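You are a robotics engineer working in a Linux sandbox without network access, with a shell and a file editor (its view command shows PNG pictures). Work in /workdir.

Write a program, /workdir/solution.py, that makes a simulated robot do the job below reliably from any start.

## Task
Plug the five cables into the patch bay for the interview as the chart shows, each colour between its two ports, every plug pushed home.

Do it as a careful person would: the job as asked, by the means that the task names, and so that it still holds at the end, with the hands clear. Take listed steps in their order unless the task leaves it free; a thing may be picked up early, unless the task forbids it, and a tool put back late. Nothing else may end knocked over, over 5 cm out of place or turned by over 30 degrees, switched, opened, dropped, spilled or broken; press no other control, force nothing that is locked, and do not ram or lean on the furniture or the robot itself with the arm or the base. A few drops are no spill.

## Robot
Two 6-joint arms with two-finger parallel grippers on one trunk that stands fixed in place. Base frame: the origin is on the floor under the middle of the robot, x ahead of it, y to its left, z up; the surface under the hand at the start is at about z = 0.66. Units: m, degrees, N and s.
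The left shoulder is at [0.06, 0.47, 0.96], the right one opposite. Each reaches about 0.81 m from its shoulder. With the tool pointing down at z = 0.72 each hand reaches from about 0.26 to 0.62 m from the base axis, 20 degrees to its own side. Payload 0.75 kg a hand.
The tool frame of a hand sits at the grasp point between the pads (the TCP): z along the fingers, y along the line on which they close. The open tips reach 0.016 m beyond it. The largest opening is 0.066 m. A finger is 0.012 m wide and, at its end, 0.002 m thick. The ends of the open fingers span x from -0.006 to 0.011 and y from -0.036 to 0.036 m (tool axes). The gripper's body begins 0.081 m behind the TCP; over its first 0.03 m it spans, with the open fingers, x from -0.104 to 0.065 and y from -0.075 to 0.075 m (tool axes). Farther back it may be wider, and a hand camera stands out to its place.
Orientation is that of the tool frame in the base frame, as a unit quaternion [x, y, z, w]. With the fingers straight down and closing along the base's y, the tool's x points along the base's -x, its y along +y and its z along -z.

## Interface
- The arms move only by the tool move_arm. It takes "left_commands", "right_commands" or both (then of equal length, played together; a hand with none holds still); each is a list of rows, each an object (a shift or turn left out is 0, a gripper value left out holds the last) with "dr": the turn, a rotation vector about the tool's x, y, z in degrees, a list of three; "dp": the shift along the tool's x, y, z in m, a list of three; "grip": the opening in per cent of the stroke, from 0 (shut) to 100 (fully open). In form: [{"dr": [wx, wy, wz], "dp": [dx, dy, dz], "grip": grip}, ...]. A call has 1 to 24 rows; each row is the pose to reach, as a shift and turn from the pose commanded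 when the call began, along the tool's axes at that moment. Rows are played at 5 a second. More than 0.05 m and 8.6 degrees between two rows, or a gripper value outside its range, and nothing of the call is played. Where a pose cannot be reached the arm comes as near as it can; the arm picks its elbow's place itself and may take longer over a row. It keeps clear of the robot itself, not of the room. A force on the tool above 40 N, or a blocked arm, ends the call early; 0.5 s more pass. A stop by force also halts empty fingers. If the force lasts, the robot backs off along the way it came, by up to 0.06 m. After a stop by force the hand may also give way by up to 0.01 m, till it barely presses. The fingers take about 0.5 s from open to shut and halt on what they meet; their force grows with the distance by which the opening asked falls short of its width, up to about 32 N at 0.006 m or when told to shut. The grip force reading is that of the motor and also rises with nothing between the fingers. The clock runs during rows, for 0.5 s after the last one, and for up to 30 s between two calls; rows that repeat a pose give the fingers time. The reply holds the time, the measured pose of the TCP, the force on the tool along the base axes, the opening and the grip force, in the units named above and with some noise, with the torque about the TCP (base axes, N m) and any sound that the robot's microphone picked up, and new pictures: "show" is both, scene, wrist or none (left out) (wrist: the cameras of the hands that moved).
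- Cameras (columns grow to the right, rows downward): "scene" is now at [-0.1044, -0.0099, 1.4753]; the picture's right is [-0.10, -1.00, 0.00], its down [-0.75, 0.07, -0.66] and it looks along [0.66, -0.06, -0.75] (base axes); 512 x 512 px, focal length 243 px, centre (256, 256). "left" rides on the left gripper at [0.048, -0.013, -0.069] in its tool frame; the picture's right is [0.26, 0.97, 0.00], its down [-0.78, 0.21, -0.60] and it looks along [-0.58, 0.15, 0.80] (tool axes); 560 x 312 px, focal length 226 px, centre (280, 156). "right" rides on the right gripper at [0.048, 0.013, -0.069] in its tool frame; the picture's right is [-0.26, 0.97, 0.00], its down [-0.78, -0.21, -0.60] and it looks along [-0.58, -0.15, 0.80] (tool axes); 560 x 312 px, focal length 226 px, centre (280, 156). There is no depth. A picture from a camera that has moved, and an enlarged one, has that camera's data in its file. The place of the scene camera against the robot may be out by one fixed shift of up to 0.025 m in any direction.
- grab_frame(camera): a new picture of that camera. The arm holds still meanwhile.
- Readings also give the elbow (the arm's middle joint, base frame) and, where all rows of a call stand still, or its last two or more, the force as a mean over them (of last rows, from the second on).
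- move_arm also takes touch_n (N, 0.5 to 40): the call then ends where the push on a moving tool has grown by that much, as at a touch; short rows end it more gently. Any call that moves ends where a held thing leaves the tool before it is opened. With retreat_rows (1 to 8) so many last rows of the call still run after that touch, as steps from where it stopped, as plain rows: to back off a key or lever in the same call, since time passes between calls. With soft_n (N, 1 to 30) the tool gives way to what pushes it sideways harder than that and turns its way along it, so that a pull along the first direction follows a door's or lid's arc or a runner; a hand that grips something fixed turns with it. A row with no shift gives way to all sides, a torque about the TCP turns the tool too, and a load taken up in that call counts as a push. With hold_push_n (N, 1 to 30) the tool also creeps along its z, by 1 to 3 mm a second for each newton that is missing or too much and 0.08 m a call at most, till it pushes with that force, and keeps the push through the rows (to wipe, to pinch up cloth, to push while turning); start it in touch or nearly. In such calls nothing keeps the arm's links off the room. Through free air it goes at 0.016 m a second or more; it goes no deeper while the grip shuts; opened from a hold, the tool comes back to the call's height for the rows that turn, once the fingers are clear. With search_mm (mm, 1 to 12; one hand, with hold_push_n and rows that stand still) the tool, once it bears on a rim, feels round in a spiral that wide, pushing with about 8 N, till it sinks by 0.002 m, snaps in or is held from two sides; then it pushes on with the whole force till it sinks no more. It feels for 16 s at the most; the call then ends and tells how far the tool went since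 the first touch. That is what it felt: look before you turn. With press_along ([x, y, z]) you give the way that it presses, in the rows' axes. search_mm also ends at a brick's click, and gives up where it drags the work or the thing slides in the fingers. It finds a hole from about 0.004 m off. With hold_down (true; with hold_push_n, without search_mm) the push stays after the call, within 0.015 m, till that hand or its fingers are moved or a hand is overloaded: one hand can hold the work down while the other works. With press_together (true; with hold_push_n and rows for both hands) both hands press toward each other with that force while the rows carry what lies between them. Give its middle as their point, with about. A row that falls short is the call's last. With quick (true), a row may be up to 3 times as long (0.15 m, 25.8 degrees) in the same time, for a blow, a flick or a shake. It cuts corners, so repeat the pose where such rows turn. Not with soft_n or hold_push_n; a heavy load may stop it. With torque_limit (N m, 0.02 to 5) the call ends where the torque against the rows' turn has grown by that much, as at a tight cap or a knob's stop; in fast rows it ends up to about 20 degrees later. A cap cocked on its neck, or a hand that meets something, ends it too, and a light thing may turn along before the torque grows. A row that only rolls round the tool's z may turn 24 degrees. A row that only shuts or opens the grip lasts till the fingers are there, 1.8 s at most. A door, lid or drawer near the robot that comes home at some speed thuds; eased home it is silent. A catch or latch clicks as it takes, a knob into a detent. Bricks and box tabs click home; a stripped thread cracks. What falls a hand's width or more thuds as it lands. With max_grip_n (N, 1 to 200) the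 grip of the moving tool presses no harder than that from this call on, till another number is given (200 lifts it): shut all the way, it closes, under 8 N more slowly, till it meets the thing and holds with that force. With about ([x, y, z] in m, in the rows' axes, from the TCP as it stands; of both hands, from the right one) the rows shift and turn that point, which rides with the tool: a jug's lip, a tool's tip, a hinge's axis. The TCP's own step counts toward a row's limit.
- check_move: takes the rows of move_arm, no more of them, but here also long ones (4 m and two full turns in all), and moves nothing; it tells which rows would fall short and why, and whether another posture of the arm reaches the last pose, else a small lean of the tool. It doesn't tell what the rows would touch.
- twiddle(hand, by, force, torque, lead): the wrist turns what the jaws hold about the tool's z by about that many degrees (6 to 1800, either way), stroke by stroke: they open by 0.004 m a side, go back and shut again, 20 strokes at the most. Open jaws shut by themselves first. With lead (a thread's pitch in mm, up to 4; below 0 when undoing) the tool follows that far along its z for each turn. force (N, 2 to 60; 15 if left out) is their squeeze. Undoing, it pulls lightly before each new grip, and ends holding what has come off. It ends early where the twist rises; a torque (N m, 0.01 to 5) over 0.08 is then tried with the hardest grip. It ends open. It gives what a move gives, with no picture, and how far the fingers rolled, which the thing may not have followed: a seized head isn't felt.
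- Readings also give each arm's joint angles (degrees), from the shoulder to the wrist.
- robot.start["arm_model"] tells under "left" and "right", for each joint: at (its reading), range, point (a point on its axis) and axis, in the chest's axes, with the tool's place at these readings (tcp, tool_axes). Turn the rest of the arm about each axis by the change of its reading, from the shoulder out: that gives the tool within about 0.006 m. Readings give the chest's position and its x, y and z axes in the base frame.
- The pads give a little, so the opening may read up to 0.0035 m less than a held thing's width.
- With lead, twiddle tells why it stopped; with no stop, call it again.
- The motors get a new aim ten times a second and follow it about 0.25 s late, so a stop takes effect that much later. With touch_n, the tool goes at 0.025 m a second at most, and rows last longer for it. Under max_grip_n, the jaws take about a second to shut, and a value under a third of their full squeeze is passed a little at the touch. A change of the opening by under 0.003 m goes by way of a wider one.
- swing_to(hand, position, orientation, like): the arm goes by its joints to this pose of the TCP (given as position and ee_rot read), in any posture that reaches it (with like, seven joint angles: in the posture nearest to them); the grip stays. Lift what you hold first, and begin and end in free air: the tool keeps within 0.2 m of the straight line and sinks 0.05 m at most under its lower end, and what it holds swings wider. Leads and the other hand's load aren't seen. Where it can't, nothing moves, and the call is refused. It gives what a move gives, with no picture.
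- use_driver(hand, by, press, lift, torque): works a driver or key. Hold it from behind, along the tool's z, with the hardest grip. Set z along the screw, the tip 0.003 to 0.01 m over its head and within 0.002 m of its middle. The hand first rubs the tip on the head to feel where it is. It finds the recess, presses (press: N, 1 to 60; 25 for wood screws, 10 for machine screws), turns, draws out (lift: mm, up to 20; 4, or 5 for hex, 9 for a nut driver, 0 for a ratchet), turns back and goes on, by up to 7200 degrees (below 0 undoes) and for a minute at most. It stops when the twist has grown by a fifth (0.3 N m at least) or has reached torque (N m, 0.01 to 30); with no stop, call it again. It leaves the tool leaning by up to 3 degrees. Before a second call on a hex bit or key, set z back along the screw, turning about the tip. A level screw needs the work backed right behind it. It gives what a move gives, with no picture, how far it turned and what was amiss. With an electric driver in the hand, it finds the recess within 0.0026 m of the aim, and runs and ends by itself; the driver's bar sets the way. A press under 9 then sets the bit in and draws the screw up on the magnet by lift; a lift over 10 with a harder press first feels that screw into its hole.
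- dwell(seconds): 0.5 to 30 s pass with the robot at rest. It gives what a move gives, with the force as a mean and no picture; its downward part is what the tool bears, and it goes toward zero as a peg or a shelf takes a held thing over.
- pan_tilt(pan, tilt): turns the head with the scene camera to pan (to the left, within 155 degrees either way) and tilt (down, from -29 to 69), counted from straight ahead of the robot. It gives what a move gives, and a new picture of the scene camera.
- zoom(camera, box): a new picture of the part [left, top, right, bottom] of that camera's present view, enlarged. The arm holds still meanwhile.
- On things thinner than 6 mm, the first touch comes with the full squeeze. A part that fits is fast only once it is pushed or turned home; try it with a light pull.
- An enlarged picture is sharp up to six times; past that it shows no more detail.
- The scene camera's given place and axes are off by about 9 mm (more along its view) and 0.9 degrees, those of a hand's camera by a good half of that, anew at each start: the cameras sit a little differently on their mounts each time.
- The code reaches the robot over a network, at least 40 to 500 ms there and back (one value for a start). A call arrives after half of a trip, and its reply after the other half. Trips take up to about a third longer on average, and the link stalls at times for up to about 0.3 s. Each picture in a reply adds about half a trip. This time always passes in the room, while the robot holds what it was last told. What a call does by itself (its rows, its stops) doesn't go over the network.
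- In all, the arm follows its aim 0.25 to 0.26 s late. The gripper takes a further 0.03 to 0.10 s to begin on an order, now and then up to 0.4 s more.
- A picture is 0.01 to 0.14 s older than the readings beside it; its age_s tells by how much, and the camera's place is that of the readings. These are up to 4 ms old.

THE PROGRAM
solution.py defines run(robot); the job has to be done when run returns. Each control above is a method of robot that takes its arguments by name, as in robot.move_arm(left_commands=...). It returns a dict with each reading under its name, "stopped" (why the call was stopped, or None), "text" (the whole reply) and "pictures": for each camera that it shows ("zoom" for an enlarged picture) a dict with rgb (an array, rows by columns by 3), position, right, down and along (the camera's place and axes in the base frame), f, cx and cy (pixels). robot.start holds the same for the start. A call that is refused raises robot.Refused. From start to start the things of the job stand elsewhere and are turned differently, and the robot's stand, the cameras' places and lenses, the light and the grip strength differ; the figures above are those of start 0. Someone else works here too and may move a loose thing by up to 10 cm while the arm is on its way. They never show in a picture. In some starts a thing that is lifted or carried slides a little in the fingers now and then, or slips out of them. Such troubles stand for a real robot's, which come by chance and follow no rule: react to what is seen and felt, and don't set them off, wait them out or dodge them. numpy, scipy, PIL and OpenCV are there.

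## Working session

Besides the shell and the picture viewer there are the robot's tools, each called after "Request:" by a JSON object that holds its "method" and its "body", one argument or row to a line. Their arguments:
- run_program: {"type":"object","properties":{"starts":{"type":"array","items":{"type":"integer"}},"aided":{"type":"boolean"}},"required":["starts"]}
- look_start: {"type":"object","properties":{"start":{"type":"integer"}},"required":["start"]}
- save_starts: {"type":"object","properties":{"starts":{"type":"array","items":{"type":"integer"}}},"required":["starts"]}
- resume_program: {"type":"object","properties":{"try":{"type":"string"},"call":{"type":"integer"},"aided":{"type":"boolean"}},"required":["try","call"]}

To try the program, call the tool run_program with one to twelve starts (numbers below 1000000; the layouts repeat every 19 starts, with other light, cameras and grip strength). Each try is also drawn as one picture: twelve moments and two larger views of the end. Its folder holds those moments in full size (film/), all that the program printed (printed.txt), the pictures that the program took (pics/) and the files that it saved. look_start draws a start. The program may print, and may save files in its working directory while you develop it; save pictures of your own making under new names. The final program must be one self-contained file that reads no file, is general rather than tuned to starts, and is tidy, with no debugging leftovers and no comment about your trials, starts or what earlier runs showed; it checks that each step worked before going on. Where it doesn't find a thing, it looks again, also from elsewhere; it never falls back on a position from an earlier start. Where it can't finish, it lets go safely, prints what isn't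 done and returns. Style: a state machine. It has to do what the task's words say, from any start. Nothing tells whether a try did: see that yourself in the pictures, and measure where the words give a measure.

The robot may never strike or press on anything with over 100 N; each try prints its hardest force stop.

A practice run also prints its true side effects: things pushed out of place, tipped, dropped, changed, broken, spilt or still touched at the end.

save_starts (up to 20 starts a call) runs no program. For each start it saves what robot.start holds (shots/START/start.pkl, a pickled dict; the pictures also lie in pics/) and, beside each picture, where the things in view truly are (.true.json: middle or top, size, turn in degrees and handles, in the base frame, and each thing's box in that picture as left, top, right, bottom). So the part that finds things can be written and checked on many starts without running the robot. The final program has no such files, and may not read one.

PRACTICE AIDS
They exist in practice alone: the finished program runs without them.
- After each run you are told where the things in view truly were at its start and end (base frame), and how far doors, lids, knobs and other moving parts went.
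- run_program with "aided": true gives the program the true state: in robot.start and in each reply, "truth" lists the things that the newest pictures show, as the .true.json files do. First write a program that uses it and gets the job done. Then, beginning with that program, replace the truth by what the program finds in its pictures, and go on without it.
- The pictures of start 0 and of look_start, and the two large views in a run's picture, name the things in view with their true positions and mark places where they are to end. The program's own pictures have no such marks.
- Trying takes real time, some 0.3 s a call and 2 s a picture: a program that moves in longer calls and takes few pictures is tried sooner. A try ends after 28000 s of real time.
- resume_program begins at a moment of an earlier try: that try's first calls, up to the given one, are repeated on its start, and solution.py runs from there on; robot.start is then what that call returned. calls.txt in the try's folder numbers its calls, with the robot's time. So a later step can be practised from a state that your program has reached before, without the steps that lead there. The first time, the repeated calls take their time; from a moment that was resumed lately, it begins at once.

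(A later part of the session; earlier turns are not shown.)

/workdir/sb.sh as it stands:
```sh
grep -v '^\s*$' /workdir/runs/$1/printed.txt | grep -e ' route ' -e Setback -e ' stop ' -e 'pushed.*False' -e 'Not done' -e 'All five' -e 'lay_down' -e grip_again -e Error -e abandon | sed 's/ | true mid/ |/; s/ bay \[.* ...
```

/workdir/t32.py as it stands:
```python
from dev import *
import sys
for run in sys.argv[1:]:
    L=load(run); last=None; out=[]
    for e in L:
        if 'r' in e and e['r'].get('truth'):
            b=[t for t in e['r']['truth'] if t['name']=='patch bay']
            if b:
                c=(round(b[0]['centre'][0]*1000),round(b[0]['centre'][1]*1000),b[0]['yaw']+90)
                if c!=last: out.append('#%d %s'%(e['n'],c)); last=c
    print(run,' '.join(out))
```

Request:
{"method": "run_program", "body": {
  "starts": [120,122,123,125,129,130,131,132,133,134,135,136],
  "aided": true
}}

```text
start 120: the program ran to its end; ended at 845 s after 638 calls; force stops 0; side effects: none; picture: runs/027_start120/film.png
truly, at the start (base frame, m): red patch cable middle [0.412, 0.405, 0.667]; red jack plug middle [0.559, 0.42, 0.671], turned -92.0 degrees; red jack plug middle [0.558, 0.38, 0.671], turned -92.0 degrees; blue patch cable middle [0.41, 0.327, 0.667]; blue jack plug middle [0.557, 0.342, 0.671], turned -92.0 degrees; blue jack plug middle [0.555, 0.302, 0.671], turned -92.0 degrees; yellow patch cable middle [0.407, 0.249, 0.667]; yellow jack plug middle [0.554, 0.264, 0.671], turned -92.0 degrees; yellow jack plug middle [0.553, 0.224, 0.671], turned -92.0 degrees; green patch cable middle [0.406, -0.438, 0.667]; green jack plug middle [0.55, -0.405, 0.671], turned -85.0 degrees; green jack plug middle [0.554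, -0.445, 0.671], turned -85.0 degrees; purple patch cable middle [0.413, -0.516, 0.667]; purple jack plug middle [0.557, -0.482, 0.671], turned -85.0 degrees; purple jack plug middle [0.561, -0.522, 0.671], turned -85.0 degrees; patch bay middle [0.515, -0.06, 0.704], turned -90.0 degrees
truly, at the end (base frame, m): red patch cable middle [0.295, -0.058, 0.688]; red jack plug middle [0.431, -0.044, 0.705], turned -89.0 degrees; red jack plug middle [0.432, -0.116, 0.705], turned -90.0 degrees; blue patch cable middle [0.295, -0.062, 0.684]; blue jack plug middle [0.431, -0.008, 0.705], turned -89.0 degrees; blue jack plug middle [0.432, -0.08, 0.705], turned -30.0 degrees; yellow patch cable middle [0.328, -0.083, 0.682]; yellow jack plug middle [0.43, 0.028, 0.705], turned -89.0 degrees; yellow jack plug middle [0.433, -0.188, 0.705], turned -93.0 degrees; green patch cable middle [0.357, -0.092, 0.697]; green jack plug middle [0.43, 0.063, 0.705], turned -90.0 degrees; green jack plug middle [0.433, -0.152, 0.705], turned -90.0 degrees; purple patch cable middle [0.376, -0.095, 0.708]; purple jack plug middle [0.429, 0.1, 0.705], turned -91.0 degrees; purple jack plug middle [0.433, -0.224, 0.705], turned -90.0 degrees; narrow cable tray middle [0.446, -0.473, 0.666], turned -84.0 degrees

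start 122: the program ran to its end; ended at 1015 s after 648 calls; force stops 0; side effects: none; picture: runs/027_start122/film.png
truly, at the start (base frame, m): red patch cable middle [0.417, 0.39, 0.667]; red jack plug middle [0.562, 0.418, 0.671], turned -87.0 degrees; red jack plug middle [0.564, 0.378, 0.671], turned -87.0 degrees; blue patch cable middle [0.421, 0.312, 0.667]; blue jack plug middle [0.569, 0.3, 0.671], turned -87.0 degrees; yellow patch cable middle [0.426, 0.234, 0.667]; yellow jack plug middle [0.571, 0.262, 0.671], turned -87.0 degrees; yellow jack plug middle [0.573, 0.222, 0.671], turned -87.0 degrees; green patch cable middle [0.432, -0.426, 0.667]; green jack plug middle [0.578, -0.402, 0.671], turned -88.0 degrees; green jack plug middle [0.579, -0.442, 0.671], turned -88.0 degrees; purple patch cable middle [0.435, -0.504, 0.667]; purple jack plug middle [0.58, -0.48, 0.671], turned -88.0 degrees; purple jack plug middle [0.581, -0.52, 0.671], turned -88.0 degrees; patch bay middle [0.565, -0.11, 0.704], turned -90.0 degrees; narrow cable tray middle [0.47, -0.464, 0.666], turned -88.0 degrees
truly, at the end (base frame, m): red patch cable middle [0.351, -0.101, 0.681]; red jack plug middle [0.49, -0.081, 0.705], turned 93.0 degrees; red jack plug middle [0.486, -0.153, 0.705], turned -84.0 degrees; blue patch cable middle [0.357, -0.096, 0.682]; blue jack plug middle [0.492, -0.045, 0.705], turned -93.0 degrees; blue jack plug middle [0.488, -0.117, 0.705], turned -114.0 degrees; yellow patch cable middle [0.381, -0.115, 0.681]; yellow jack plug middle [0.493, -0.009, 0.705], turned -93.0 degrees; yellow jack plug middle [0.482, -0.225, 0.705], turned -93.0 degrees; green patch cable middle [0.376, -0.077, 0.69]; green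 jack plug middle [0.495, 0.027, 0.705], turned -93.0 degrees; green jack plug middle [0.484, -0.189, 0.705], turned -93.0 degrees; purple patch cable middle [0.404, -0.092, 0.7]; purple jack plug middle [0.497, 0.062, 0.705], turned -113.0 degrees; purple jack plug middle [0.48, -0.26, 0.705], turned -94.0 degrees; narrow cable tray middle [0.47, -0.464, 0.666], turned -88.0 degrees

start 123: the program ran to its end; ended at 990 s after 701 calls; force stops 0; side effects: none; picture: runs/027_start123/film.png
truly, at the start (base frame, m): red patch cable middle [0.315, 0.397, 0.667]; red jack plug middle [0.46, 0.425, 0.671], turned -87.0 degrees; red jack plug middle [0.463, 0.385, 0.671], turned -87.0 degrees; blue patch cable middle [0.32, 0.319, 0.667]; blue jack plug middle [0.465, 0.347, 0.671], turned -87.0 degrees; blue jack plug middle [0.467, 0.307, 0.671], turned -87.0 degrees; yellow patch cable middle [0.324, 0.242, 0.667]; yellow jack plug middle [0.469, 0.269, 0.671], turned -87.0 degrees; yellow jack plug middle [0.471, 0.229, 0.671], turned -87.0 degrees; green patch cable middle [0.336, -0.393, 0.667]; green jack plug middle [0.482, -0.37, 0.671], turned -89.0 degrees; green jack plug middle [0.483, -0.41, 0.671], turned -89.0 degrees; purple patch cable middle [0.338, -0.471, 0.667]; purple jack plug middle [0.483, -0.448, 0.671], turned -89.0 degrees; purple jack plug middle [0.484, -0.488, 0.671], turned -89.0 degrees; patch bay middle [0.515, -0.06, 0.704], turned -90.0 degrees
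truly, at the end (base frame, m): red patch cable middle [0.313, -0.079, 0.692]; red jack plug middle [0.445, -0.028, 0.705], turned -95.0 degrees; red jack plug middle [0.439, -0.1, 0.705], turned 103.0 degrees; blue patch cable middle [0.309, -0.029, 0.679]; blue jack plug middle [0.448, 0.007, 0.705], turned -94.0 degrees; blue jack plug middle [0.442, -0.064, 0.705], turned -95.0 degrees; yellow patch cable middle [0.342, -0.055, 0.683]; yellow jack plug middle [0.451, 0.043, 0.705], turned -94.0 degrees; yellow jack plug middle [0.433, -0.171, 0.705], turned -99.0 degrees; green patch cable middle [0.343, -0.021, 0.696]; green jack plug middle [0.454, 0.079, 0.705], turned -90.0 degrees; green jack plug middle [0.436, -0.136, 0.705], turned -95.0 degrees; purple patch cable middle [0.362, -0.035, 0.701]; purple jack plug middle [0.457, 0.115, 0.705], turned -100.0 degrees; purple jack plug middle [0.43, -0.207, 0.705], turned -96.0 degrees; narrow cable tray middle [0.373, -0.431, 0.666], turned -89.0 degrees

start 125: the program ran to its end; ended at 805 s after 629 calls; force stops 0; side effects: none; picture: runs/027_start125/film.png
truly, at the start (base frame, m): red patch cable middle [0.334, 0.484, 0.667]; red jack plug middle [0.48, 0.509, 0.671], turned -88.0 degrees; red jack plug middle [0.481, 0.469, 0.671], turned -88.0 degrees; blue patch cable middle [0.336, 0.406, 0.667]; blue jack plug middle [0.482, 0.431, 0.671], turned -88.0 degrees; blue jack plug middle [0.483, 0.391, 0.671], turned -88.0 degrees; yellow patch cable middle [0.339, 0.329, 0.667]; yellow jack plug middle [0.485, 0.353, 0.671], turned -88.0 degrees; yellow jack plug middle [0.486, 0.313, 0.671], turned -88.0 degrees; green patch cable middle [0.418, -0.341, 0.667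]; green jack plug middle [0.566, -0.352, 0.671], turned -102.0 degrees; green jack plug middle [0.557, -0.391, 0.671], turned -102.0 degrees; purple patch cable middle [0.402, -0.417, 0.667]; purple jack plug middle [0.549, -0.428, 0.671], turned -102.0 degrees; purple jack plug middle [0.541, -0.468, 0.671], turned -102.0 degrees; wide cable tray middle [0.373, 0.408, 0.666], turned -88.0 degrees
truly, at the end (base frame, m): red patch cable middle [0.303, -0.016, 0.688]; red jack plug middle [0.437, 0.002, 0.705], turned -88.0 degrees; red jack plug middle [0.44, -0.07, 0.705], turned 86.0 degrees; blue patch cable middle [0.301, -0.006, 0.68]; blue jack plug middle [0.436, 0.038, 0.705], turned -88.0 degrees; blue jack plug middle [0.438, -0.034, 0.705], turned -88.0 degrees; yellow patch cable middle [0.333, -0.034, 0.682]; yellow jack plug middle [0.435, 0.074, 0.705], turned -87.0 degrees; yellow jack plug middle [0.441, -0.142, 0.705], turned -92.0 degrees; green patch cable middle [0.364, -0.047, 0.696]; green jack plug middle [0.433, 0.11, 0.705], turned 95.0 degrees; green jack plug middle [0.441, -0.106, 0.705], turned -88.0 degrees; purple patch cable middle [0.365, -0.045, 0.699]; purple jack plug middle [0.432, 0.146, 0.705], turned -88.0 degrees; purple jack plug middle [0.443, -0.178, 0.705], turned -89.0 degrees; wide cable tray middle [0.373, 0.408, 0.666], turned -88.0 degrees

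start 129: the program ran to its end; ended at 1042 s after 675 calls; force stops 0; side effects: none; picture: runs/027_start129/film.png
truly, at the start (base frame, m): red patch cable middle [0.438, 0.374, 0.667]; red jack plug middle [0.586, 0.365, 0.671], turned -102.0 degrees; red jack plug middle [0.578, 0.326, 0.671], turned -102.0 degrees; blue patch cable middle [0.423, 0.298, 0.667]; blue jack plug middle [0.57, 0.289, 0.671], turned -102.0 degrees; blue jack plug middle [0.562, 0.249, 0.671], turned -102.0 degrees; yellow patch cable middle [0.407, 0.222, 0.667]; yellow jack plug middle [0.555, 0.212, 0.671], turned -102.0 degrees; yellow jack plug middle [0.547, 0.173, 0.671], turned -102.0 degrees; green patch cable middle [0.451, -0.427, 0.667]; green jack plug middle [0.596, -0.398, 0.671], turned -87.0 degrees; green jack plug middle [0.599, -0.438, 0.671], turned -87.0 degrees; purple patch cable middle [0.456, -0.505, 0.667]; wide cable tray middle [0.458, 0.291, 0.666], turned -102.0 degrees; patch bay middle [0.565, -0.11, 0.704], turned -90.0 degrees
truly, at the end (base frame, m): red patch cable middle [0.345, -0.113, 0.681]; red jack plug middle [0.482, -0.091, 0.705], turned 97.0 degrees; red jack plug middle [0.481, -0.163, 0.705], turned 25.0 degrees; blue patch cable middle [0.356, -0.108, 0.68]; blue jack plug middle [0.482, -0.055, 0.705], turned 97.0 degrees; blue jack plug middle [0.481, -0.127, 0.705], turned -110.0 degrees; yellow patch cable middle [0.378, -0.13, 0.68]; yellow jack plug middle [0.482, -0.019, 0.705], turned -90.0 degrees; yellow jack plug middle [0.481, -0.235, 0.705], turned -94.0 degrees; green patch cable middle [0.368, -0.091, 0.69]; green jack plug middle [0.482, 0.017, 0.705], turned -90.0 degrees; green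 jack plug middle [0.481, -0.199, 0.705], turned -91.0 degrees; purple patch cable middle [0.399, -0.106, 0.697]; purple jack plug middle [0.482, 0.053, 0.705], turned -89.0 degrees; purple jack plug middle [0.481, -0.271, 0.705], turned -91.0 degrees; narrow cable tray middle [0.49, -0.464, 0.666], turned -87.0 degrees

start 130: the program ran to its end; ended at 844 s after 690 calls; force stops 0; side effects: none; picture: runs/027_start130/film.png
truly, at the start (base frame, m): red patch cable middle [0.421, 0.395, 0.667]; red jack plug middle [0.565, 0.428, 0.671], turned -85.0 degrees; red jack plug middle [0.568, 0.388, 0.671], turned -85.0 degrees; blue patch cable middle [0.427, 0.317, 0.667]; blue jack plug middle [0.571, 0.35, 0.671], turned -85.0 degrees; blue jack plug middle [0.575, 0.31, 0.671], turned -85.0 degrees; yellow patch cable middle [0.434, 0.24, 0.667]; yellow jack plug middle [0.578, 0.272, 0.671], turned -85.0 degrees; yellow jack plug middle [0.582, 0.232, 0.671], turned -85.0 degrees; green patch cable middle [0.392, -0.447, 0.667]; green jack plug middle [0.54, -0.447, 0.671], turned -98.0 degrees; green jack plug middle [0.534, -0.487, 0.671], turned -98.0 degrees; purple patch cable middle [0.382, -0.525, 0.667]; purple jack plug middle [0.529, -0.525, 0.671], turned -98.0 degrees; purple jack plug middle [0.524, -0.564, 0.671], turned -98.0 degrees; patch bay middle [0.565, -0.11, 0.704], turned -90.0 degrees
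truly, at the end (base frame, m): red patch cable middle [0.353, -0.099, 0.68]; red jack plug middle [0.491, -0.083, 0.705], turned 112.0 degrees; red jack plug middle [0.487, -0.154, 0.705], turned -93.0 degrees; blue patch cable middle [0.363, -0.091, 0.68]; blue jack plug middle [0.493, -0.047, 0.705], turned 90.0 degrees; blue jack plug middle [0.489, -0.118, 0.705], turned 86.0 degrees; yellow patch cable middle [0.379, -0.113, 0.682]; yellow jack plug middle [0.496, -0.011, 0.705], turned -93.0 degrees; yellow jack plug middle [0.482, -0.226, 0.705], turned -94.0 degrees; green patch cable middle [0.378, -0.077, 0.689]; green jack plug middle [0.498, 0.025, 0.705], turned -93.0 degrees; green jack plug middle [0.485, -0.19, 0.705], turned -94.0 degrees; purple patch cable middle [0.438, -0.124, 0.71]; purple jack plug middle [0.5, 0.061, 0.705], turned -92.0 degrees; purple jack plug middle [0.48, -0.262, 0.705], turned -94.0 degrees; narrow cable tray middle [0.424, -0.489, 0.666], turned -97.0 degrees

start 131: the program ran to its end; ended at 829 s after 693 calls; force stops 0; side effects: none; picture: runs/027_start131/film.png
truly, at the start (base frame, m): red patch cable middle [0.354, 0.338, 0.667]; red jack plug middle [0.5, 0.358, 0.671], turned -90.0 degrees; red jack plug middle [0.5, 0.318, 0.671], turned -90.0 degrees; blue patch cable middle [0.354, 0.26, 0.667]; blue jack plug middle [0.5, 0.28, 0.671], turned -90.0 degrees; blue jack plug middle [0.5, 0.24, 0.671], turned -90.0 degrees; yellow patch cable middle [0.354, 0.182, 0.667]; yellow jack plug middle [0.5, 0.202, 0.671], turned -90.0 degrees; yellow jack plug middle [0.5, 0.162, 0.671], turned -90.0 degrees; green patch cable middle [0.415, -0.428, 0.667]; green jack plug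 middle [0.561, -0.41, 0.671], turned -91.0 degrees; green jack plug middle [0.561, -0.45, 0.671], turned -91.0 degrees; purple patch cable middle [0.414, -0.506, 0.667]; purple jack plug middle [0.56, -0.488, 0.671], turned -91.0 degrees; purple jack plug middle [0.56, -0.528, 0.671], turned -91.0 degrees; patch bay middle [0.565, -0.11, 0.704], turned -90.0 degrees
truly, at the end (base frame, m): red patch cable middle [0.345, -0.126, 0.682]; red jack plug middle [0.48, -0.093, 0.705], turned 109.0 degrees; red jack plug middle [0.48, -0.165, 0.705], turned 90.0 degrees; blue patch cable middle [0.347, -0.09, 0.677]; blue jack plug middle [0.48, -0.057, 0.705], turned -99.0 degrees; blue jack plug middle [0.48, -0.129, 0.705], turned -94.0 degrees; yellow patch cable middle [0.393, -0.128, 0.68]; yellow jack plug middle [0.48, -0.021, 0.705], turned -97.0 degrees; yellow jack plug middle [0.48, -0.236, 0.705], turned -93.0 degrees; green patch cable middle [0.37, -0.094, 0.69]; green jack plug middle [0.48, 0.015, 0.705], turned -91.0 degrees; green jack plug middle [0.48, -0.2, 0.705], turned -90.0 degrees; purple patch cable middle [0.403, -0.106, 0.698]; purple jack plug middle [0.48, 0.051, 0.705], turned 91.0 degrees; purple jack plug middle [0.481, -0.272, 0.705], turned -91.0 degrees; narrow cable tray middle [0.451, -0.467, 0.666], turned -91.0 degrees

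start 132: the program ran to its end; ended at 1166 s after 874 calls; force stops 0; side effects: none; picture: runs/027_start132/film.png
truly, at the start (base frame, m): red patch cable middle [0.407, 0.354, 0.667]; red jack plug middle [0.553, 0.371, 0.671], turned -91.0 degrees; red jack plug middle [0.553, 0.331, 0.671], turned -91.0 degrees; blue patch cable middle [0.405, 0.276, 0.667]; blue jack plug middle [0.552, 0.293, 0.671], turned -91.0 degrees; blue jack plug middle [0.551, 0.253, 0.671], turned -91.0 degrees; yellow patch cable middle [0.403, 0.199, 0.667]; yellow jack plug middle [0.55, 0.215, 0.671], turned -91.0 degrees; yellow jack plug middle [0.549, 0.175, 0.671], turned -91.0 degrees; green patch cable middle [0.342, -0.454, 0.667]; green jack plug middle [0.485, -0.416, 0.671], turned -83.0 degrees; green jack plug middle [0.49, -0.456, 0.671], turned -83.0 degrees; purple patch cable middle [0.352, -0.531, 0.667]; purple jack plug middle [0.494, -0.493, 0.671], turned -83.0 degrees; purple jack plug middle [0.499, -0.533, 0.671], turned -83.0 degrees; patch bay middle [0.515, -0.11, 0.704], turned -90.0 degrees
truly, at the end (base frame, m): red patch cable middle [0.334, -0.088, 0.688]; red jack plug middle [0.444, -0.143, 0.705], turned 40.0 degrees; red jack plug middle [0.453, -0.072, 0.705], turned 82.0 degrees; blue patch cable middle [0.322, -0.077, 0.678]; blue jack plug middle [0.457, -0.037, 0.705], turned -97.0 degrees; blue jack plug middle [0.448, -0.108, 0.705], turned -97.0 degrees; yellow patch cable middle [0.334, -0.097, 0.691]; yellow jack plug middle [0.462, -0.001, 0.705], turned -97.0 degrees; yellow jack plug middle [0.435, -0.215, 0.705], turned -122.0 degrees; green patch cable middle [0.346, -0.067, 0.686]; green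 jack plug middle [0.467, 0.035, 0.705], turned -90.0 degrees; green jack plug middle [0.439, -0.179, 0.705], turned -98.0 degrees; purple patch cable middle [0.373, -0.081, 0.7]; purple jack plug middle [0.471, 0.07, 0.705], turned -99.0 degrees; purple jack plug middle [0.43, -0.25, 0.705], turned -98.0 degrees; narrow cable tray middle [0.386, -0.486, 0.666], turned -83.0 degrees

start 133: the program ran to its end; ended at 836 s after 675 calls; force stops 0; side effects: none; picture: runs/027_start133/film.png
truly, at the start (base frame, m): red patch cable middle [0.359, 0.361, 0.667]; red jack plug middle [0.502, 0.4, 0.671], turned -83.0 degrees; red jack plug middle [0.507, 0.36, 0.671], turned -83.0 degrees; blue patch cable middle [0.369, 0.283, 0.667]; blue jack plug middle [0.512, 0.322, 0.671], turned -83.0 degrees; blue jack plug middle [0.517, 0.283, 0.671], turned -83.0 degrees; yellow patch cable middle [0.379, 0.206, 0.667]; yellow jack plug middle [0.522, 0.245, 0.671], turned -83.0 degrees; yellow jack plug middle [0.527, 0.205, 0.671], turned -83.0 degrees; green patch cable middle [0.411, -0.474, 0.667]; green jack plug middle [0.558, -0.46, 0.671], turned -92.0 degrees; green jack plug middle [0.557, -0.5, 0.671], turned -92.0 degrees; purple patch cable middle [0.408, -0.552, 0.667]; purple jack plug middle [0.555, -0.538, 0.671], turned -92.0 degrees; purple jack plug middle [0.554, -0.578, 0.671], turned -92.0 degrees; patch bay middle [0.565, -0.11, 0.704], turned -90.0 degrees
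truly, at the end (base frame, m): red patch cable middle [0.358, -0.104, 0.685]; red jack plug middle [0.488, -0.085, 0.705], turned 98.0 degrees; red jack plug middle [0.485, -0.157, 0.705], turned 88.0 degrees; blue patch cable middle [0.358, -0.104, 0.685]; blue jack plug middle [0.489, -0.049, 0.705], turned 95.0 degrees; blue jack plug middle [0.486, -0.121, 0.705], turned 88.0 degrees; yellow patch cable middle [0.388, -0.12, 0.68]; yellow jack plug middle [0.491, -0.014, 0.705], turned 131.0 degrees; yellow jack plug middle [0.482, -0.229, 0.705], turned -100.0 degrees; green patch cable middle [0.375, -0.084, 0.695]; green jack plug middle [0.493, 0.022, 0.705], turned -92.0 degrees; green jack plug middle [0.483, -0.193, 0.705], turned -93.0 degrees; purple patch cable middle [0.432, -0.128, 0.707]; purple jack plug middle [0.494, 0.058, 0.705], turned -92.0 degrees; purple jack plug middle [0.48, -0.265, 0.705], turned -93.0 degrees; narrow cable tray middle [0.445, -0.517, 0.666], turned -93.0 degrees

start 134: the program ran to its end; ended at 891 s after 639 calls; force stops 0; side effects: none; picture: runs/027_start134/film.png
truly, at the start (base frame, m): red patch cable middle [0.411, 0.369, 0.667]; red jack plug middle [0.557, 0.391, 0.671], turned -89.0 degrees; blue patch cable middle [0.411, 0.292, 0.667]; blue jack plug middle [0.558, 0.313, 0.671], turned -89.0 degrees; blue jack plug middle [0.558, 0.273, 0.671], turned -89.0 degrees; yellow patch cable middle [0.412, 0.214, 0.667]; yellow jack plug middle [0.559, 0.235, 0.671], turned -89.0 degrees; yellow jack plug middle [0.559, 0.195, 0.671], turned -89.0 degrees; green patch cable middle [0.425, -0.454, 0.667]; purple patch cable middle [0.416, -0.531, 0.667]; wide cable tray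 middle [0.448, 0.292, 0.666], turned -89.0 degrees; patch bay middle [0.565, -0.11, 0.704], turned -90.0 degrees
truly, at the end (base frame, m): red patch cable middle [0.344, -0.113, 0.681]; red jack plug middle [0.481, -0.091, 0.705], turned 98.0 degrees; red jack plug middle [0.481, -0.163, 0.705], turned -74.0 degrees; blue patch cable middle [0.356, -0.11, 0.68]; blue jack plug middle [0.481, -0.055, 0.705], turned 93.0 degrees; blue jack plug middle [0.481, -0.127, 0.705], turned -104.0 degrees; yellow patch cable middle [0.38, -0.133, 0.679]; yellow jack plug middle [0.482, -0.019, 0.705], turned -90.0 degrees; yellow jack plug middle [0.481, -0.235, 0.705], turned -93.0 degrees; green patch cable middle [0.363, -0.091, 0.691]; green jack plug middle [0.482, 0.017, 0.705], turned 92.0 degrees; green jack plug middle [0.481, -0.199, 0.705], turned -90.0 degrees; purple patch cable middle [0.415, -0.141, 0.706]; purple jack plug middle [0.482, 0.053, 0.705], turned 91.0 degrees; purple jack plug middle [0.481, -0.271, 0.705], turned -91.0 degrees; narrow cable tray middle [0.453, -0.494, 0.666], turned -97.0 degrees

start 135: the program ran to its end; ended at 1166 s after 697 calls; force stops 0; side effects: none; picture: runs/027_start135/film.png
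truly, at the start (base frame, m): red patch cable middle [0.403, 0.376, 0.667]; red jack plug middle [0.551, 0.377, 0.671], turned -98.0 degrees; red jack plug middle [0.546, 0.337, 0.671], turned -98.0 degrees; blue patch cable middle [0.393, 0.299, 0.667]; blue jack plug middle [0.54, 0.299, 0.671], turned -98.0 degrees; blue jack plug middle [0.535, 0.26, 0.671], turned -98.0 degrees; yellow patch cable middle [0.382, 0.222, 0.667]; yellow jack plug middle [0.53, 0.222, 0.671], turned -98.0 degrees; yellow jack plug middle [0.524, 0.182, 0.671], turned -98.0 degrees; green patch cable middle [0.392, -0.462, 0.667]; green jack plug middle [0.539, -0.463, 0.671], turned -98.0 degrees; green jack plug middle [0.534, -0.503, 0.671], turned -98.0 degrees; purple patch cable middle [0.381, -0.54, 0.667]; purple jack plug middle [0.529, -0.54, 0.671], turned -98.0 degrees; purple jack plug middle [0.523, -0.58, 0.671], turned -98.0 degrees; wide cable tray middle [0.429, 0.294, 0.666], turned -98.0 degrees
truly, at the end (base frame, m): red patch cable middle [0.351, -0.142, 0.687]; red jack plug middle [0.483, -0.089, 0.705], turned 94.0 degrees; red jack plug middle [0.481, -0.161, 0.705], turned 89.0 degrees; blue patch cable middle [0.354, -0.117, 0.684]; blue jack plug middle [0.483, -0.053, 0.705], turned 98.0 degrees; blue jack plug middle [0.482, -0.125, 0.705], turned 89.0 degrees; yellow patch cable middle [0.381, -0.127, 0.68]; yellow jack plug middle [0.484, -0.017, 0.705], turned -133.0 degrees; yellow jack plug middle [0.48, -0.233, 0.705], turned -111.0 degrees; green patch cable middle [0.366, -0.089, 0.685]; green jack plug middle [0.484, 0.019, 0.705], turned -91.0 degrees; green jack plug middle [0.481, -0.197, 0.705], turned -91.0 degrees; purple patch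 cable middle [0.396, -0.104, 0.696]; purple jack plug middle [0.485, 0.055, 0.705], turned -91.0 degrees; purple jack plug middle [0.48, -0.269, 0.705], turned -91.0 degrees; narrow cable tray middle [0.422, -0.507, 0.666], turned -98.0 degrees

start 136: the program ran to its end; ended at 1373 s after 795 calls; force stops 0; side effects: none; picture: runs/027_start136/film.png
truly, at the start (base frame, m): red patch cable middle [0.347, 0.366, 0.667]; red jack plug middle [0.488, 0.41, 0.671], turned -81.0 degrees; red jack plug middle [0.495, 0.37, 0.671], turned -81.0 degrees; blue patch cable middle [0.36, 0.289, 0.667]; blue jack plug middle [0.501, 0.333, 0.671], turned -81.0 degrees; blue jack plug middle [0.508, 0.293, 0.671], turned -81.0 degrees; yellow patch cable middle [0.373, 0.212, 0.667]; yellow jack plug middle [0.514, 0.256, 0.671], turned -81.0 degrees; yellow jack plug middle [0.52, 0.216, 0.671], turned -81.0 degrees; green patch cable middle [0.456, -0.476, 0.667]; green jack plug middle [0.598, -0.434, 0.671], turned -81.0 degrees; green jack plug middle [0.604, -0.474, 0.671], turned -81.0 degrees; purple patch cable middle [0.468, -0.553, 0.667]; purple jack plug middle [0.609, -0.511, 0.671], turned -81.0 degrees; purple jack plug middle [0.615, -0.551, 0.671], turned -81.0 degrees; wide cable tray middle [0.396, 0.295, 0.666], turned -81.0 degrees
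truly, at the end (base frame, m): red patch cable middle [0.348, -0.106, 0.681]; red jack plug middle [0.483, -0.087, 0.705], turned 94.0 degrees; red jack plug middle [0.481, -0.159, 0.705], turned 95.0 degrees; blue patch cable middle [0.351, -0.105, 0.684]; blue jack plug middle [0.484, -0.051, 0.705], turned -107.0 degrees; blue jack plug middle [0.482, -0.123, 0.705], turned 89.0 degrees; yellow patch cable middle [0.367, -0.118, 0.698]; yellow jack plug middle [0.485, -0.015, 0.705], turned -91.0 degrees; yellow jack plug middle [0.48, -0.231, 0.705], turned 112.0 degrees; green patch cable middle [0.418, -0.13, 0.699]; green jack plug middle [0.486, 0.021, 0.705], turned -91.0 degrees; green jack plug middle [0.48, -0.195, 0.705], turned -92.0 degrees; purple patch cable middle [0.415, -0.124, 0.699]; purple jack plug middle [0.487, 0.057, 0.705], turned -91.0 degrees; purple jack plug middle [0.479, -0.266, 0.705], turned -92.0 degrees; narrow cable tray middle [0.499, -0.509, 0.666], turned -81.0 degrees
```

```bash
cd /workdir; for s in 120 122 123 125 129 130 131 132 133 134 135 136; do r=027_start$s; echo == $r; sh sb.sh $r | grep -v -e ' pin ' -e ' barrel ' -e 'All five' | cut -c1-110; grep ' gap ' runs/$r/printed.txt | tail -10 | awk '{printf "%.1f ", substr($7,2)}'; tail -40 runs/$r/printed.txt | grep -c 'All five'; done; python t32.py 027_start132 027_start123
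```

```text
== 027_start120
89 #71 l tug yellow [0.547 0.206 0.665] [0.397 0.168 0.668] 5 [-0.110 0.040 0.000] [43.7 39.8 99.2 -5.2 37.2 5
103 #78 l stop the force on the tool changed by as much as was asked; the commanded pose now li
410 #319 l pushed 1.841 False | [3.3 -1.6 -1.0] yaw 1 tilt 1
0.7 0.6 0.6 0.6 0.4 0.4 0.5 0.6 0.6 0.6 1
== 027_start122
849 #537 r stop the force on the tool changed by as much as was asked; the commanded pose now l
0.9 0.9 1.0 1.1 0.7 1.0 0.9 0.7 0.9 0.6 1
== 027_start123
Setback in pick: something is in the fingers' way to the red plug
617 #426 r stop the force on the tool changed by as much as was asked; the commanded pose now l
819 #572 r pushed 2.169 False | [4.6 1.1 -1.0] yaw -2 tilt 2
947 #665 l pushed 36.82 False | [23.6 0.6 1.0] yaw -69 tilt -3
954 #671 - === grip_again 
0.4 0.6 0.5 0.7 0.6 0.7 0.7 0.7 0.8 0.5 1
== 027_start125
0.6 1.8 0.5 0.7 0.3 0.4 0.6 0.3 0.6 0.3 1
== 027_start129
1.2 1.0 0.6 1.2 0.8 0.8 1.0 0.8 0.6 0.9 1
== 027_start130
0.7 0.7 0.8 0.7 0.8 0.6 0.7 0.7 0.6 0.4 1
== 027_start131
127 #105 l stop the force on the tool changed by as much as was asked; the commanded pose now li
612 #507 r stop stopped in row 21 (right hand): the held thing left the tool; the commanded pose is now the me
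Setback in hand_over: the plug slipped out of the fingers
0.6 0.7 0.6 0.7 0.6 0.6 0.7 0.7 0.5 0.4 1
== 027_start132
Setback in pick: the yellow plug is not where it was
Setback in pick: the yellow plug is not where it was
Setback in pick: the yellow plug is not where it was
160 #117 l tug yellow [0.546 0.167 0.668] [0.393 0.141 0.668] 5 [-0.110 0.040 0.000] [46.6 42.2 94.1 -5.6 40.4
175 #124 l stop the force on the tool changed by as much as was asked; the commanded pose now li
189 #135 l tug yellow [0.547 0.167 0.667] [0.395 0.141 0.668] 5 [-0.110 0.040 0.000] [46.4 42.3 93.8 -5.5 40.5
202 #142 l stop the force on the tool changed by as much as was asked; the commanded pose now li
Setback in pick: the yellow plug is not where it was
Setback in pick: the yellow plug is not where it was
Setback in pick: the yellow plug is not where it was
477 #339 l stop the force on the tool changed by as much as was asked; the commanded pose now li
481 #342 - === lay_down 
602 #434 l tug red [0.294 0.110 0.668] [0.294 0.110 0.668] 5 [0.100 -0.003 0.000] [59.3 37.6 104.3 -6.7 35.2 6
613 #441 l stop the force on the tool changed by as much as was asked; the commanded pose now li
666 #473 l stop out of reach
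673 #478 l stop out of reach
Setback in hand_over: the left arm was stopped on its way
Setback in hand_over: the left arm finds no free way
1.2 0.8 1.1 0.8 0.7 1.0 0.7 0.9 0.7 1.0 1
== 027_start133
216 #167 l stop the force on the tool changed by as much as was asked; the commanded pose now li
388 #305 l stop the force on the tool changed by as much as was asked; the commanded pose now li
0.8 0.6 0.7 0.6 0.6 0.4 0.6 0.6 0.5 0.5 1
== 027_start134
0.9 0.9 0.6 1.2 1.0 0.9 0.9 1.1 0.9 1.2 1
== 027_start135
0.8 0.9 0.8 1.0 0.6 0.9 1.0 0.7 0.7 0.6 1
== 027_start136
Setback in pick: the yellow plug is not where it was
Setback in pick: the yellow plug is not where it was
Setback in pick: the yellow plug is not where it was
201 #113 l tug yellow [0.506 0.217 0.667] [0.493 0.202 0.668] 18 [-0.090 0.040 0.000] [23.0 54.0 71.4 20.1 60.
Setback in tug: the yellow cable is not where it was
Setback in pick: the yellow plug is not where it was
Setback in pick: the yellow plug is not where it was
Setback in pick: the yellow plug is not where it was
292 #162 l tug yellow [0.506 0.217 0.667] [0.493 0.202 0.668] 18 [-0.090 0.040 0.000] [23.0 53.9 71.6 20.1 60.
Setback in tug: the yellow cable is not where it was
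Setback in pick: the red plug is not where it was
Setback in pick: the yellow plug is not where it was
1.0 0.8 0.9 0.7 0.7 0.6 0.5 0.7 0.6 0.9 1
027_start132 #1 (515, -110, 0.0) #61 (516, -109, 0.0) #240 (516, -108, -1.0) #242 (517, -107, -1.0) #392 (517, -106, -2.0) #650 (519, -105, -2.0) #652 (524, -103, -4.0) #653 (526, -103, -5.0) #772 (527, -103, -5.0) #774 (528, -102, -5.0) #776 (533, -101, -7.0) #777 (535, -101, -8.0) #852 (535, -101, -7.0)
027_start123 #1 (515, -60, 0.0) #63 (517, -59, -1.0) #527 (517, -58, -1.0) #529 (520, -57, -2.0) #530 (522, -56, -2.0) #660 (522, -56, -3.0) #662 (523, -55, -3.0) #664 (528, -54, -5.0) #692 (529, -53, -5.0)
```

```bash
cd /workdir && ls && cat sb.sh && cat show.py && sh sb.sh 027_start132 | cut -c1-220 | head -60
```

```text
__pycache__
build.sh
dev.py
dockset.pkl
ed1.py
exp_pre.py
final.py
fitk.py
fitk2.py
gapset.pkl
geo.py
held.pkl
heldset
k2.py
kin.py
lg.sh
lib0.py
lib1.py
m.png
m2.png
mkdock.py
mkheld.py
mkset.py
mont.py
pics
replay.py
runs
sb.sh
set_scene.pkl
shots
show.py
solution.py
src
src_017
src_018
src_022
src_026
start0
t1.py
t10.py
t11.py
t12.py
t13.py
t14.py
t15.py
t16.py
t17.py
t18.py
t19.py
t2.py
t20.py
t21.py
t22.py
t23.py
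t24.py
t25.py
t26.py
t27.py
t28.py
t29.py
t3.py
t30.py
t31.py
t32.py
t33.py
t34.py
t35.py
t36.py
t37.py
t38.py
t39.py
t4.py
t40.py
t41.py
t42.py
t43.py
t44.py
t45.py
t46.py
t47.py
t48.py
t49.py
t5.py
t50.py
t6.py
t7.py
t8.py
t9.py
grep -v '^\s*$' /workdir/runs/$1/printed.txt | grep -e ' route ' -e Setback -e ' stop ' -e 'pushed.*False' -e 'Not done' -e 'All five' -e 'lay_down' -e grip_again -e Error -e abandon | sed 's/ | true mid/ |/; s/ bay \[.*//; s/ route / /; s/stopped in row . (\(left\|right\) hand): //' | awk '{ if ($5 ~ /^[0-9]+$/ && ($6=="pin"||$6=="barrel")) print $1,$2,$3,$4,$5,$6,$7,$8,$9,$11,$12,$14,$15,$(NF-2),$(NF-1); else print }' | cut -c1-${2:-130}
from dev import *
L=load(sys.argv[1]); sheet([rgb(L,int(n)) for n in sys.argv[2:]])
19 #21 l yellow 3 barrel 0 32 - [0.548 0.219 [1.000 -0.013 -62.2 18.9
92 #70 l yellow 9 pin 0 5 - [0.327 0.149 [-0.974 0.227 5.9 42.3
Setback in pick: the yellow plug is not where it was
113 #84 l yellow 9 pin 0 -8 - [0.326 0.150 [-0.975 0.222 -10.1 26.3
Setback in pick: the yellow plug is not where it was
134 #98 l yellow 9 pin 0 23 - [0.326 0.150 [-0.976 0.218 14.0 65.6
Setback in pick: the yellow plug is not where it was
160 #117 l tug yellow [0.546 0.167 0.668] [0.393 0.141 0.668] 5 [-0.110 0.040 0.000] [46.6 42.2 94.1 -5.6 40.4 57.2]
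175 #124 l stop the force on the tool changed by as much as was asked; the commanded pose now li
189 #135 l tug yellow [0.547 0.167 0.667] [0.395 0.141 0.668] 5 [-0.110 0.040 0.000] [46.4 42.3 93.8 -5.5 40.5 56.8]
202 #142 l stop the force on the tool changed by as much as was asked; the commanded pose now li
216 #152 l yellow 9 pin 0 5 - [0.326 0.150 [-0.976 0.219 5.8 41.5
Setback in pick: the yellow plug is not where it was
237 #166 l yellow 9 pin 0 -8 - [0.326 0.150 [-0.976 0.217 -11.0 25.7
Setback in pick: the yellow plug is not where it was
258 #180 l yellow 9 pin 0 23 - [0.326 0.150 [-0.972 0.233 13.6 65.5
Setback in pick: the yellow plug is not where it was
284 #198 l blue 4 barrel 0 28 - [0.551 0.297 [0.999 -0.004 -38.0 15.4
360 #251 l blue 6 pin -12 30 - [0.543 0.220 [0.774 0.633 -49.1 32.8
458 #329 l red 5 barrel 0 36 - [0.552 0.375 [1.000 -0.001 41.2 -12.1
477 #339 l stop the force on the tool changed by as much as was asked; the commanded pose now li
481 #342 - === lay_down 
497 #354 l red 5 barrel 0 32 - [0.550 0.312 [0.988 0.153 -71.8 17.4
602 #434 l tug red [0.294 0.110 0.668] [0.294 0.110 0.668] 5 [0.100 -0.003 0.000] [59.3 37.6 104.3 -6.7 35.2 62.9]
613 #441 l stop the force on the tool changed by as much as was asked; the commanded pose now li
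644 #458 l red 7 pin 12 36 - [0.219 0.130 [-0.833 0.553 -158.6 -72.0
666 #473 l stop out of reach
673 #478 l stop out of reach
Setback in hand_over: the left arm was stopped on its way
Setback in hand_over: the left arm finds no free way
746 #536 r green 8 barrel 0 36 - [0.489 -0.457 [0.994 0.075 -4.5 -16.5
815 #586 r green 2 pin 0 5 - [0.483 -0.412 [0.833 -0.553 -3.9 39.6
913 #661 r purple 10 barrel 0 36 - [0.501 -0.533 [0.995 0.050 -32.8 -13.8
980 #711 r purple 1 pin 0 15 - [0.499 -0.483 [0.782 -0.622 -18.5 29.0
1075 #785 l yellow 9 pin 0 5 - [0.355 0.180 [0.356 0.931 -0.8 35.5
All five cables are plugged in as the chart shows.
```

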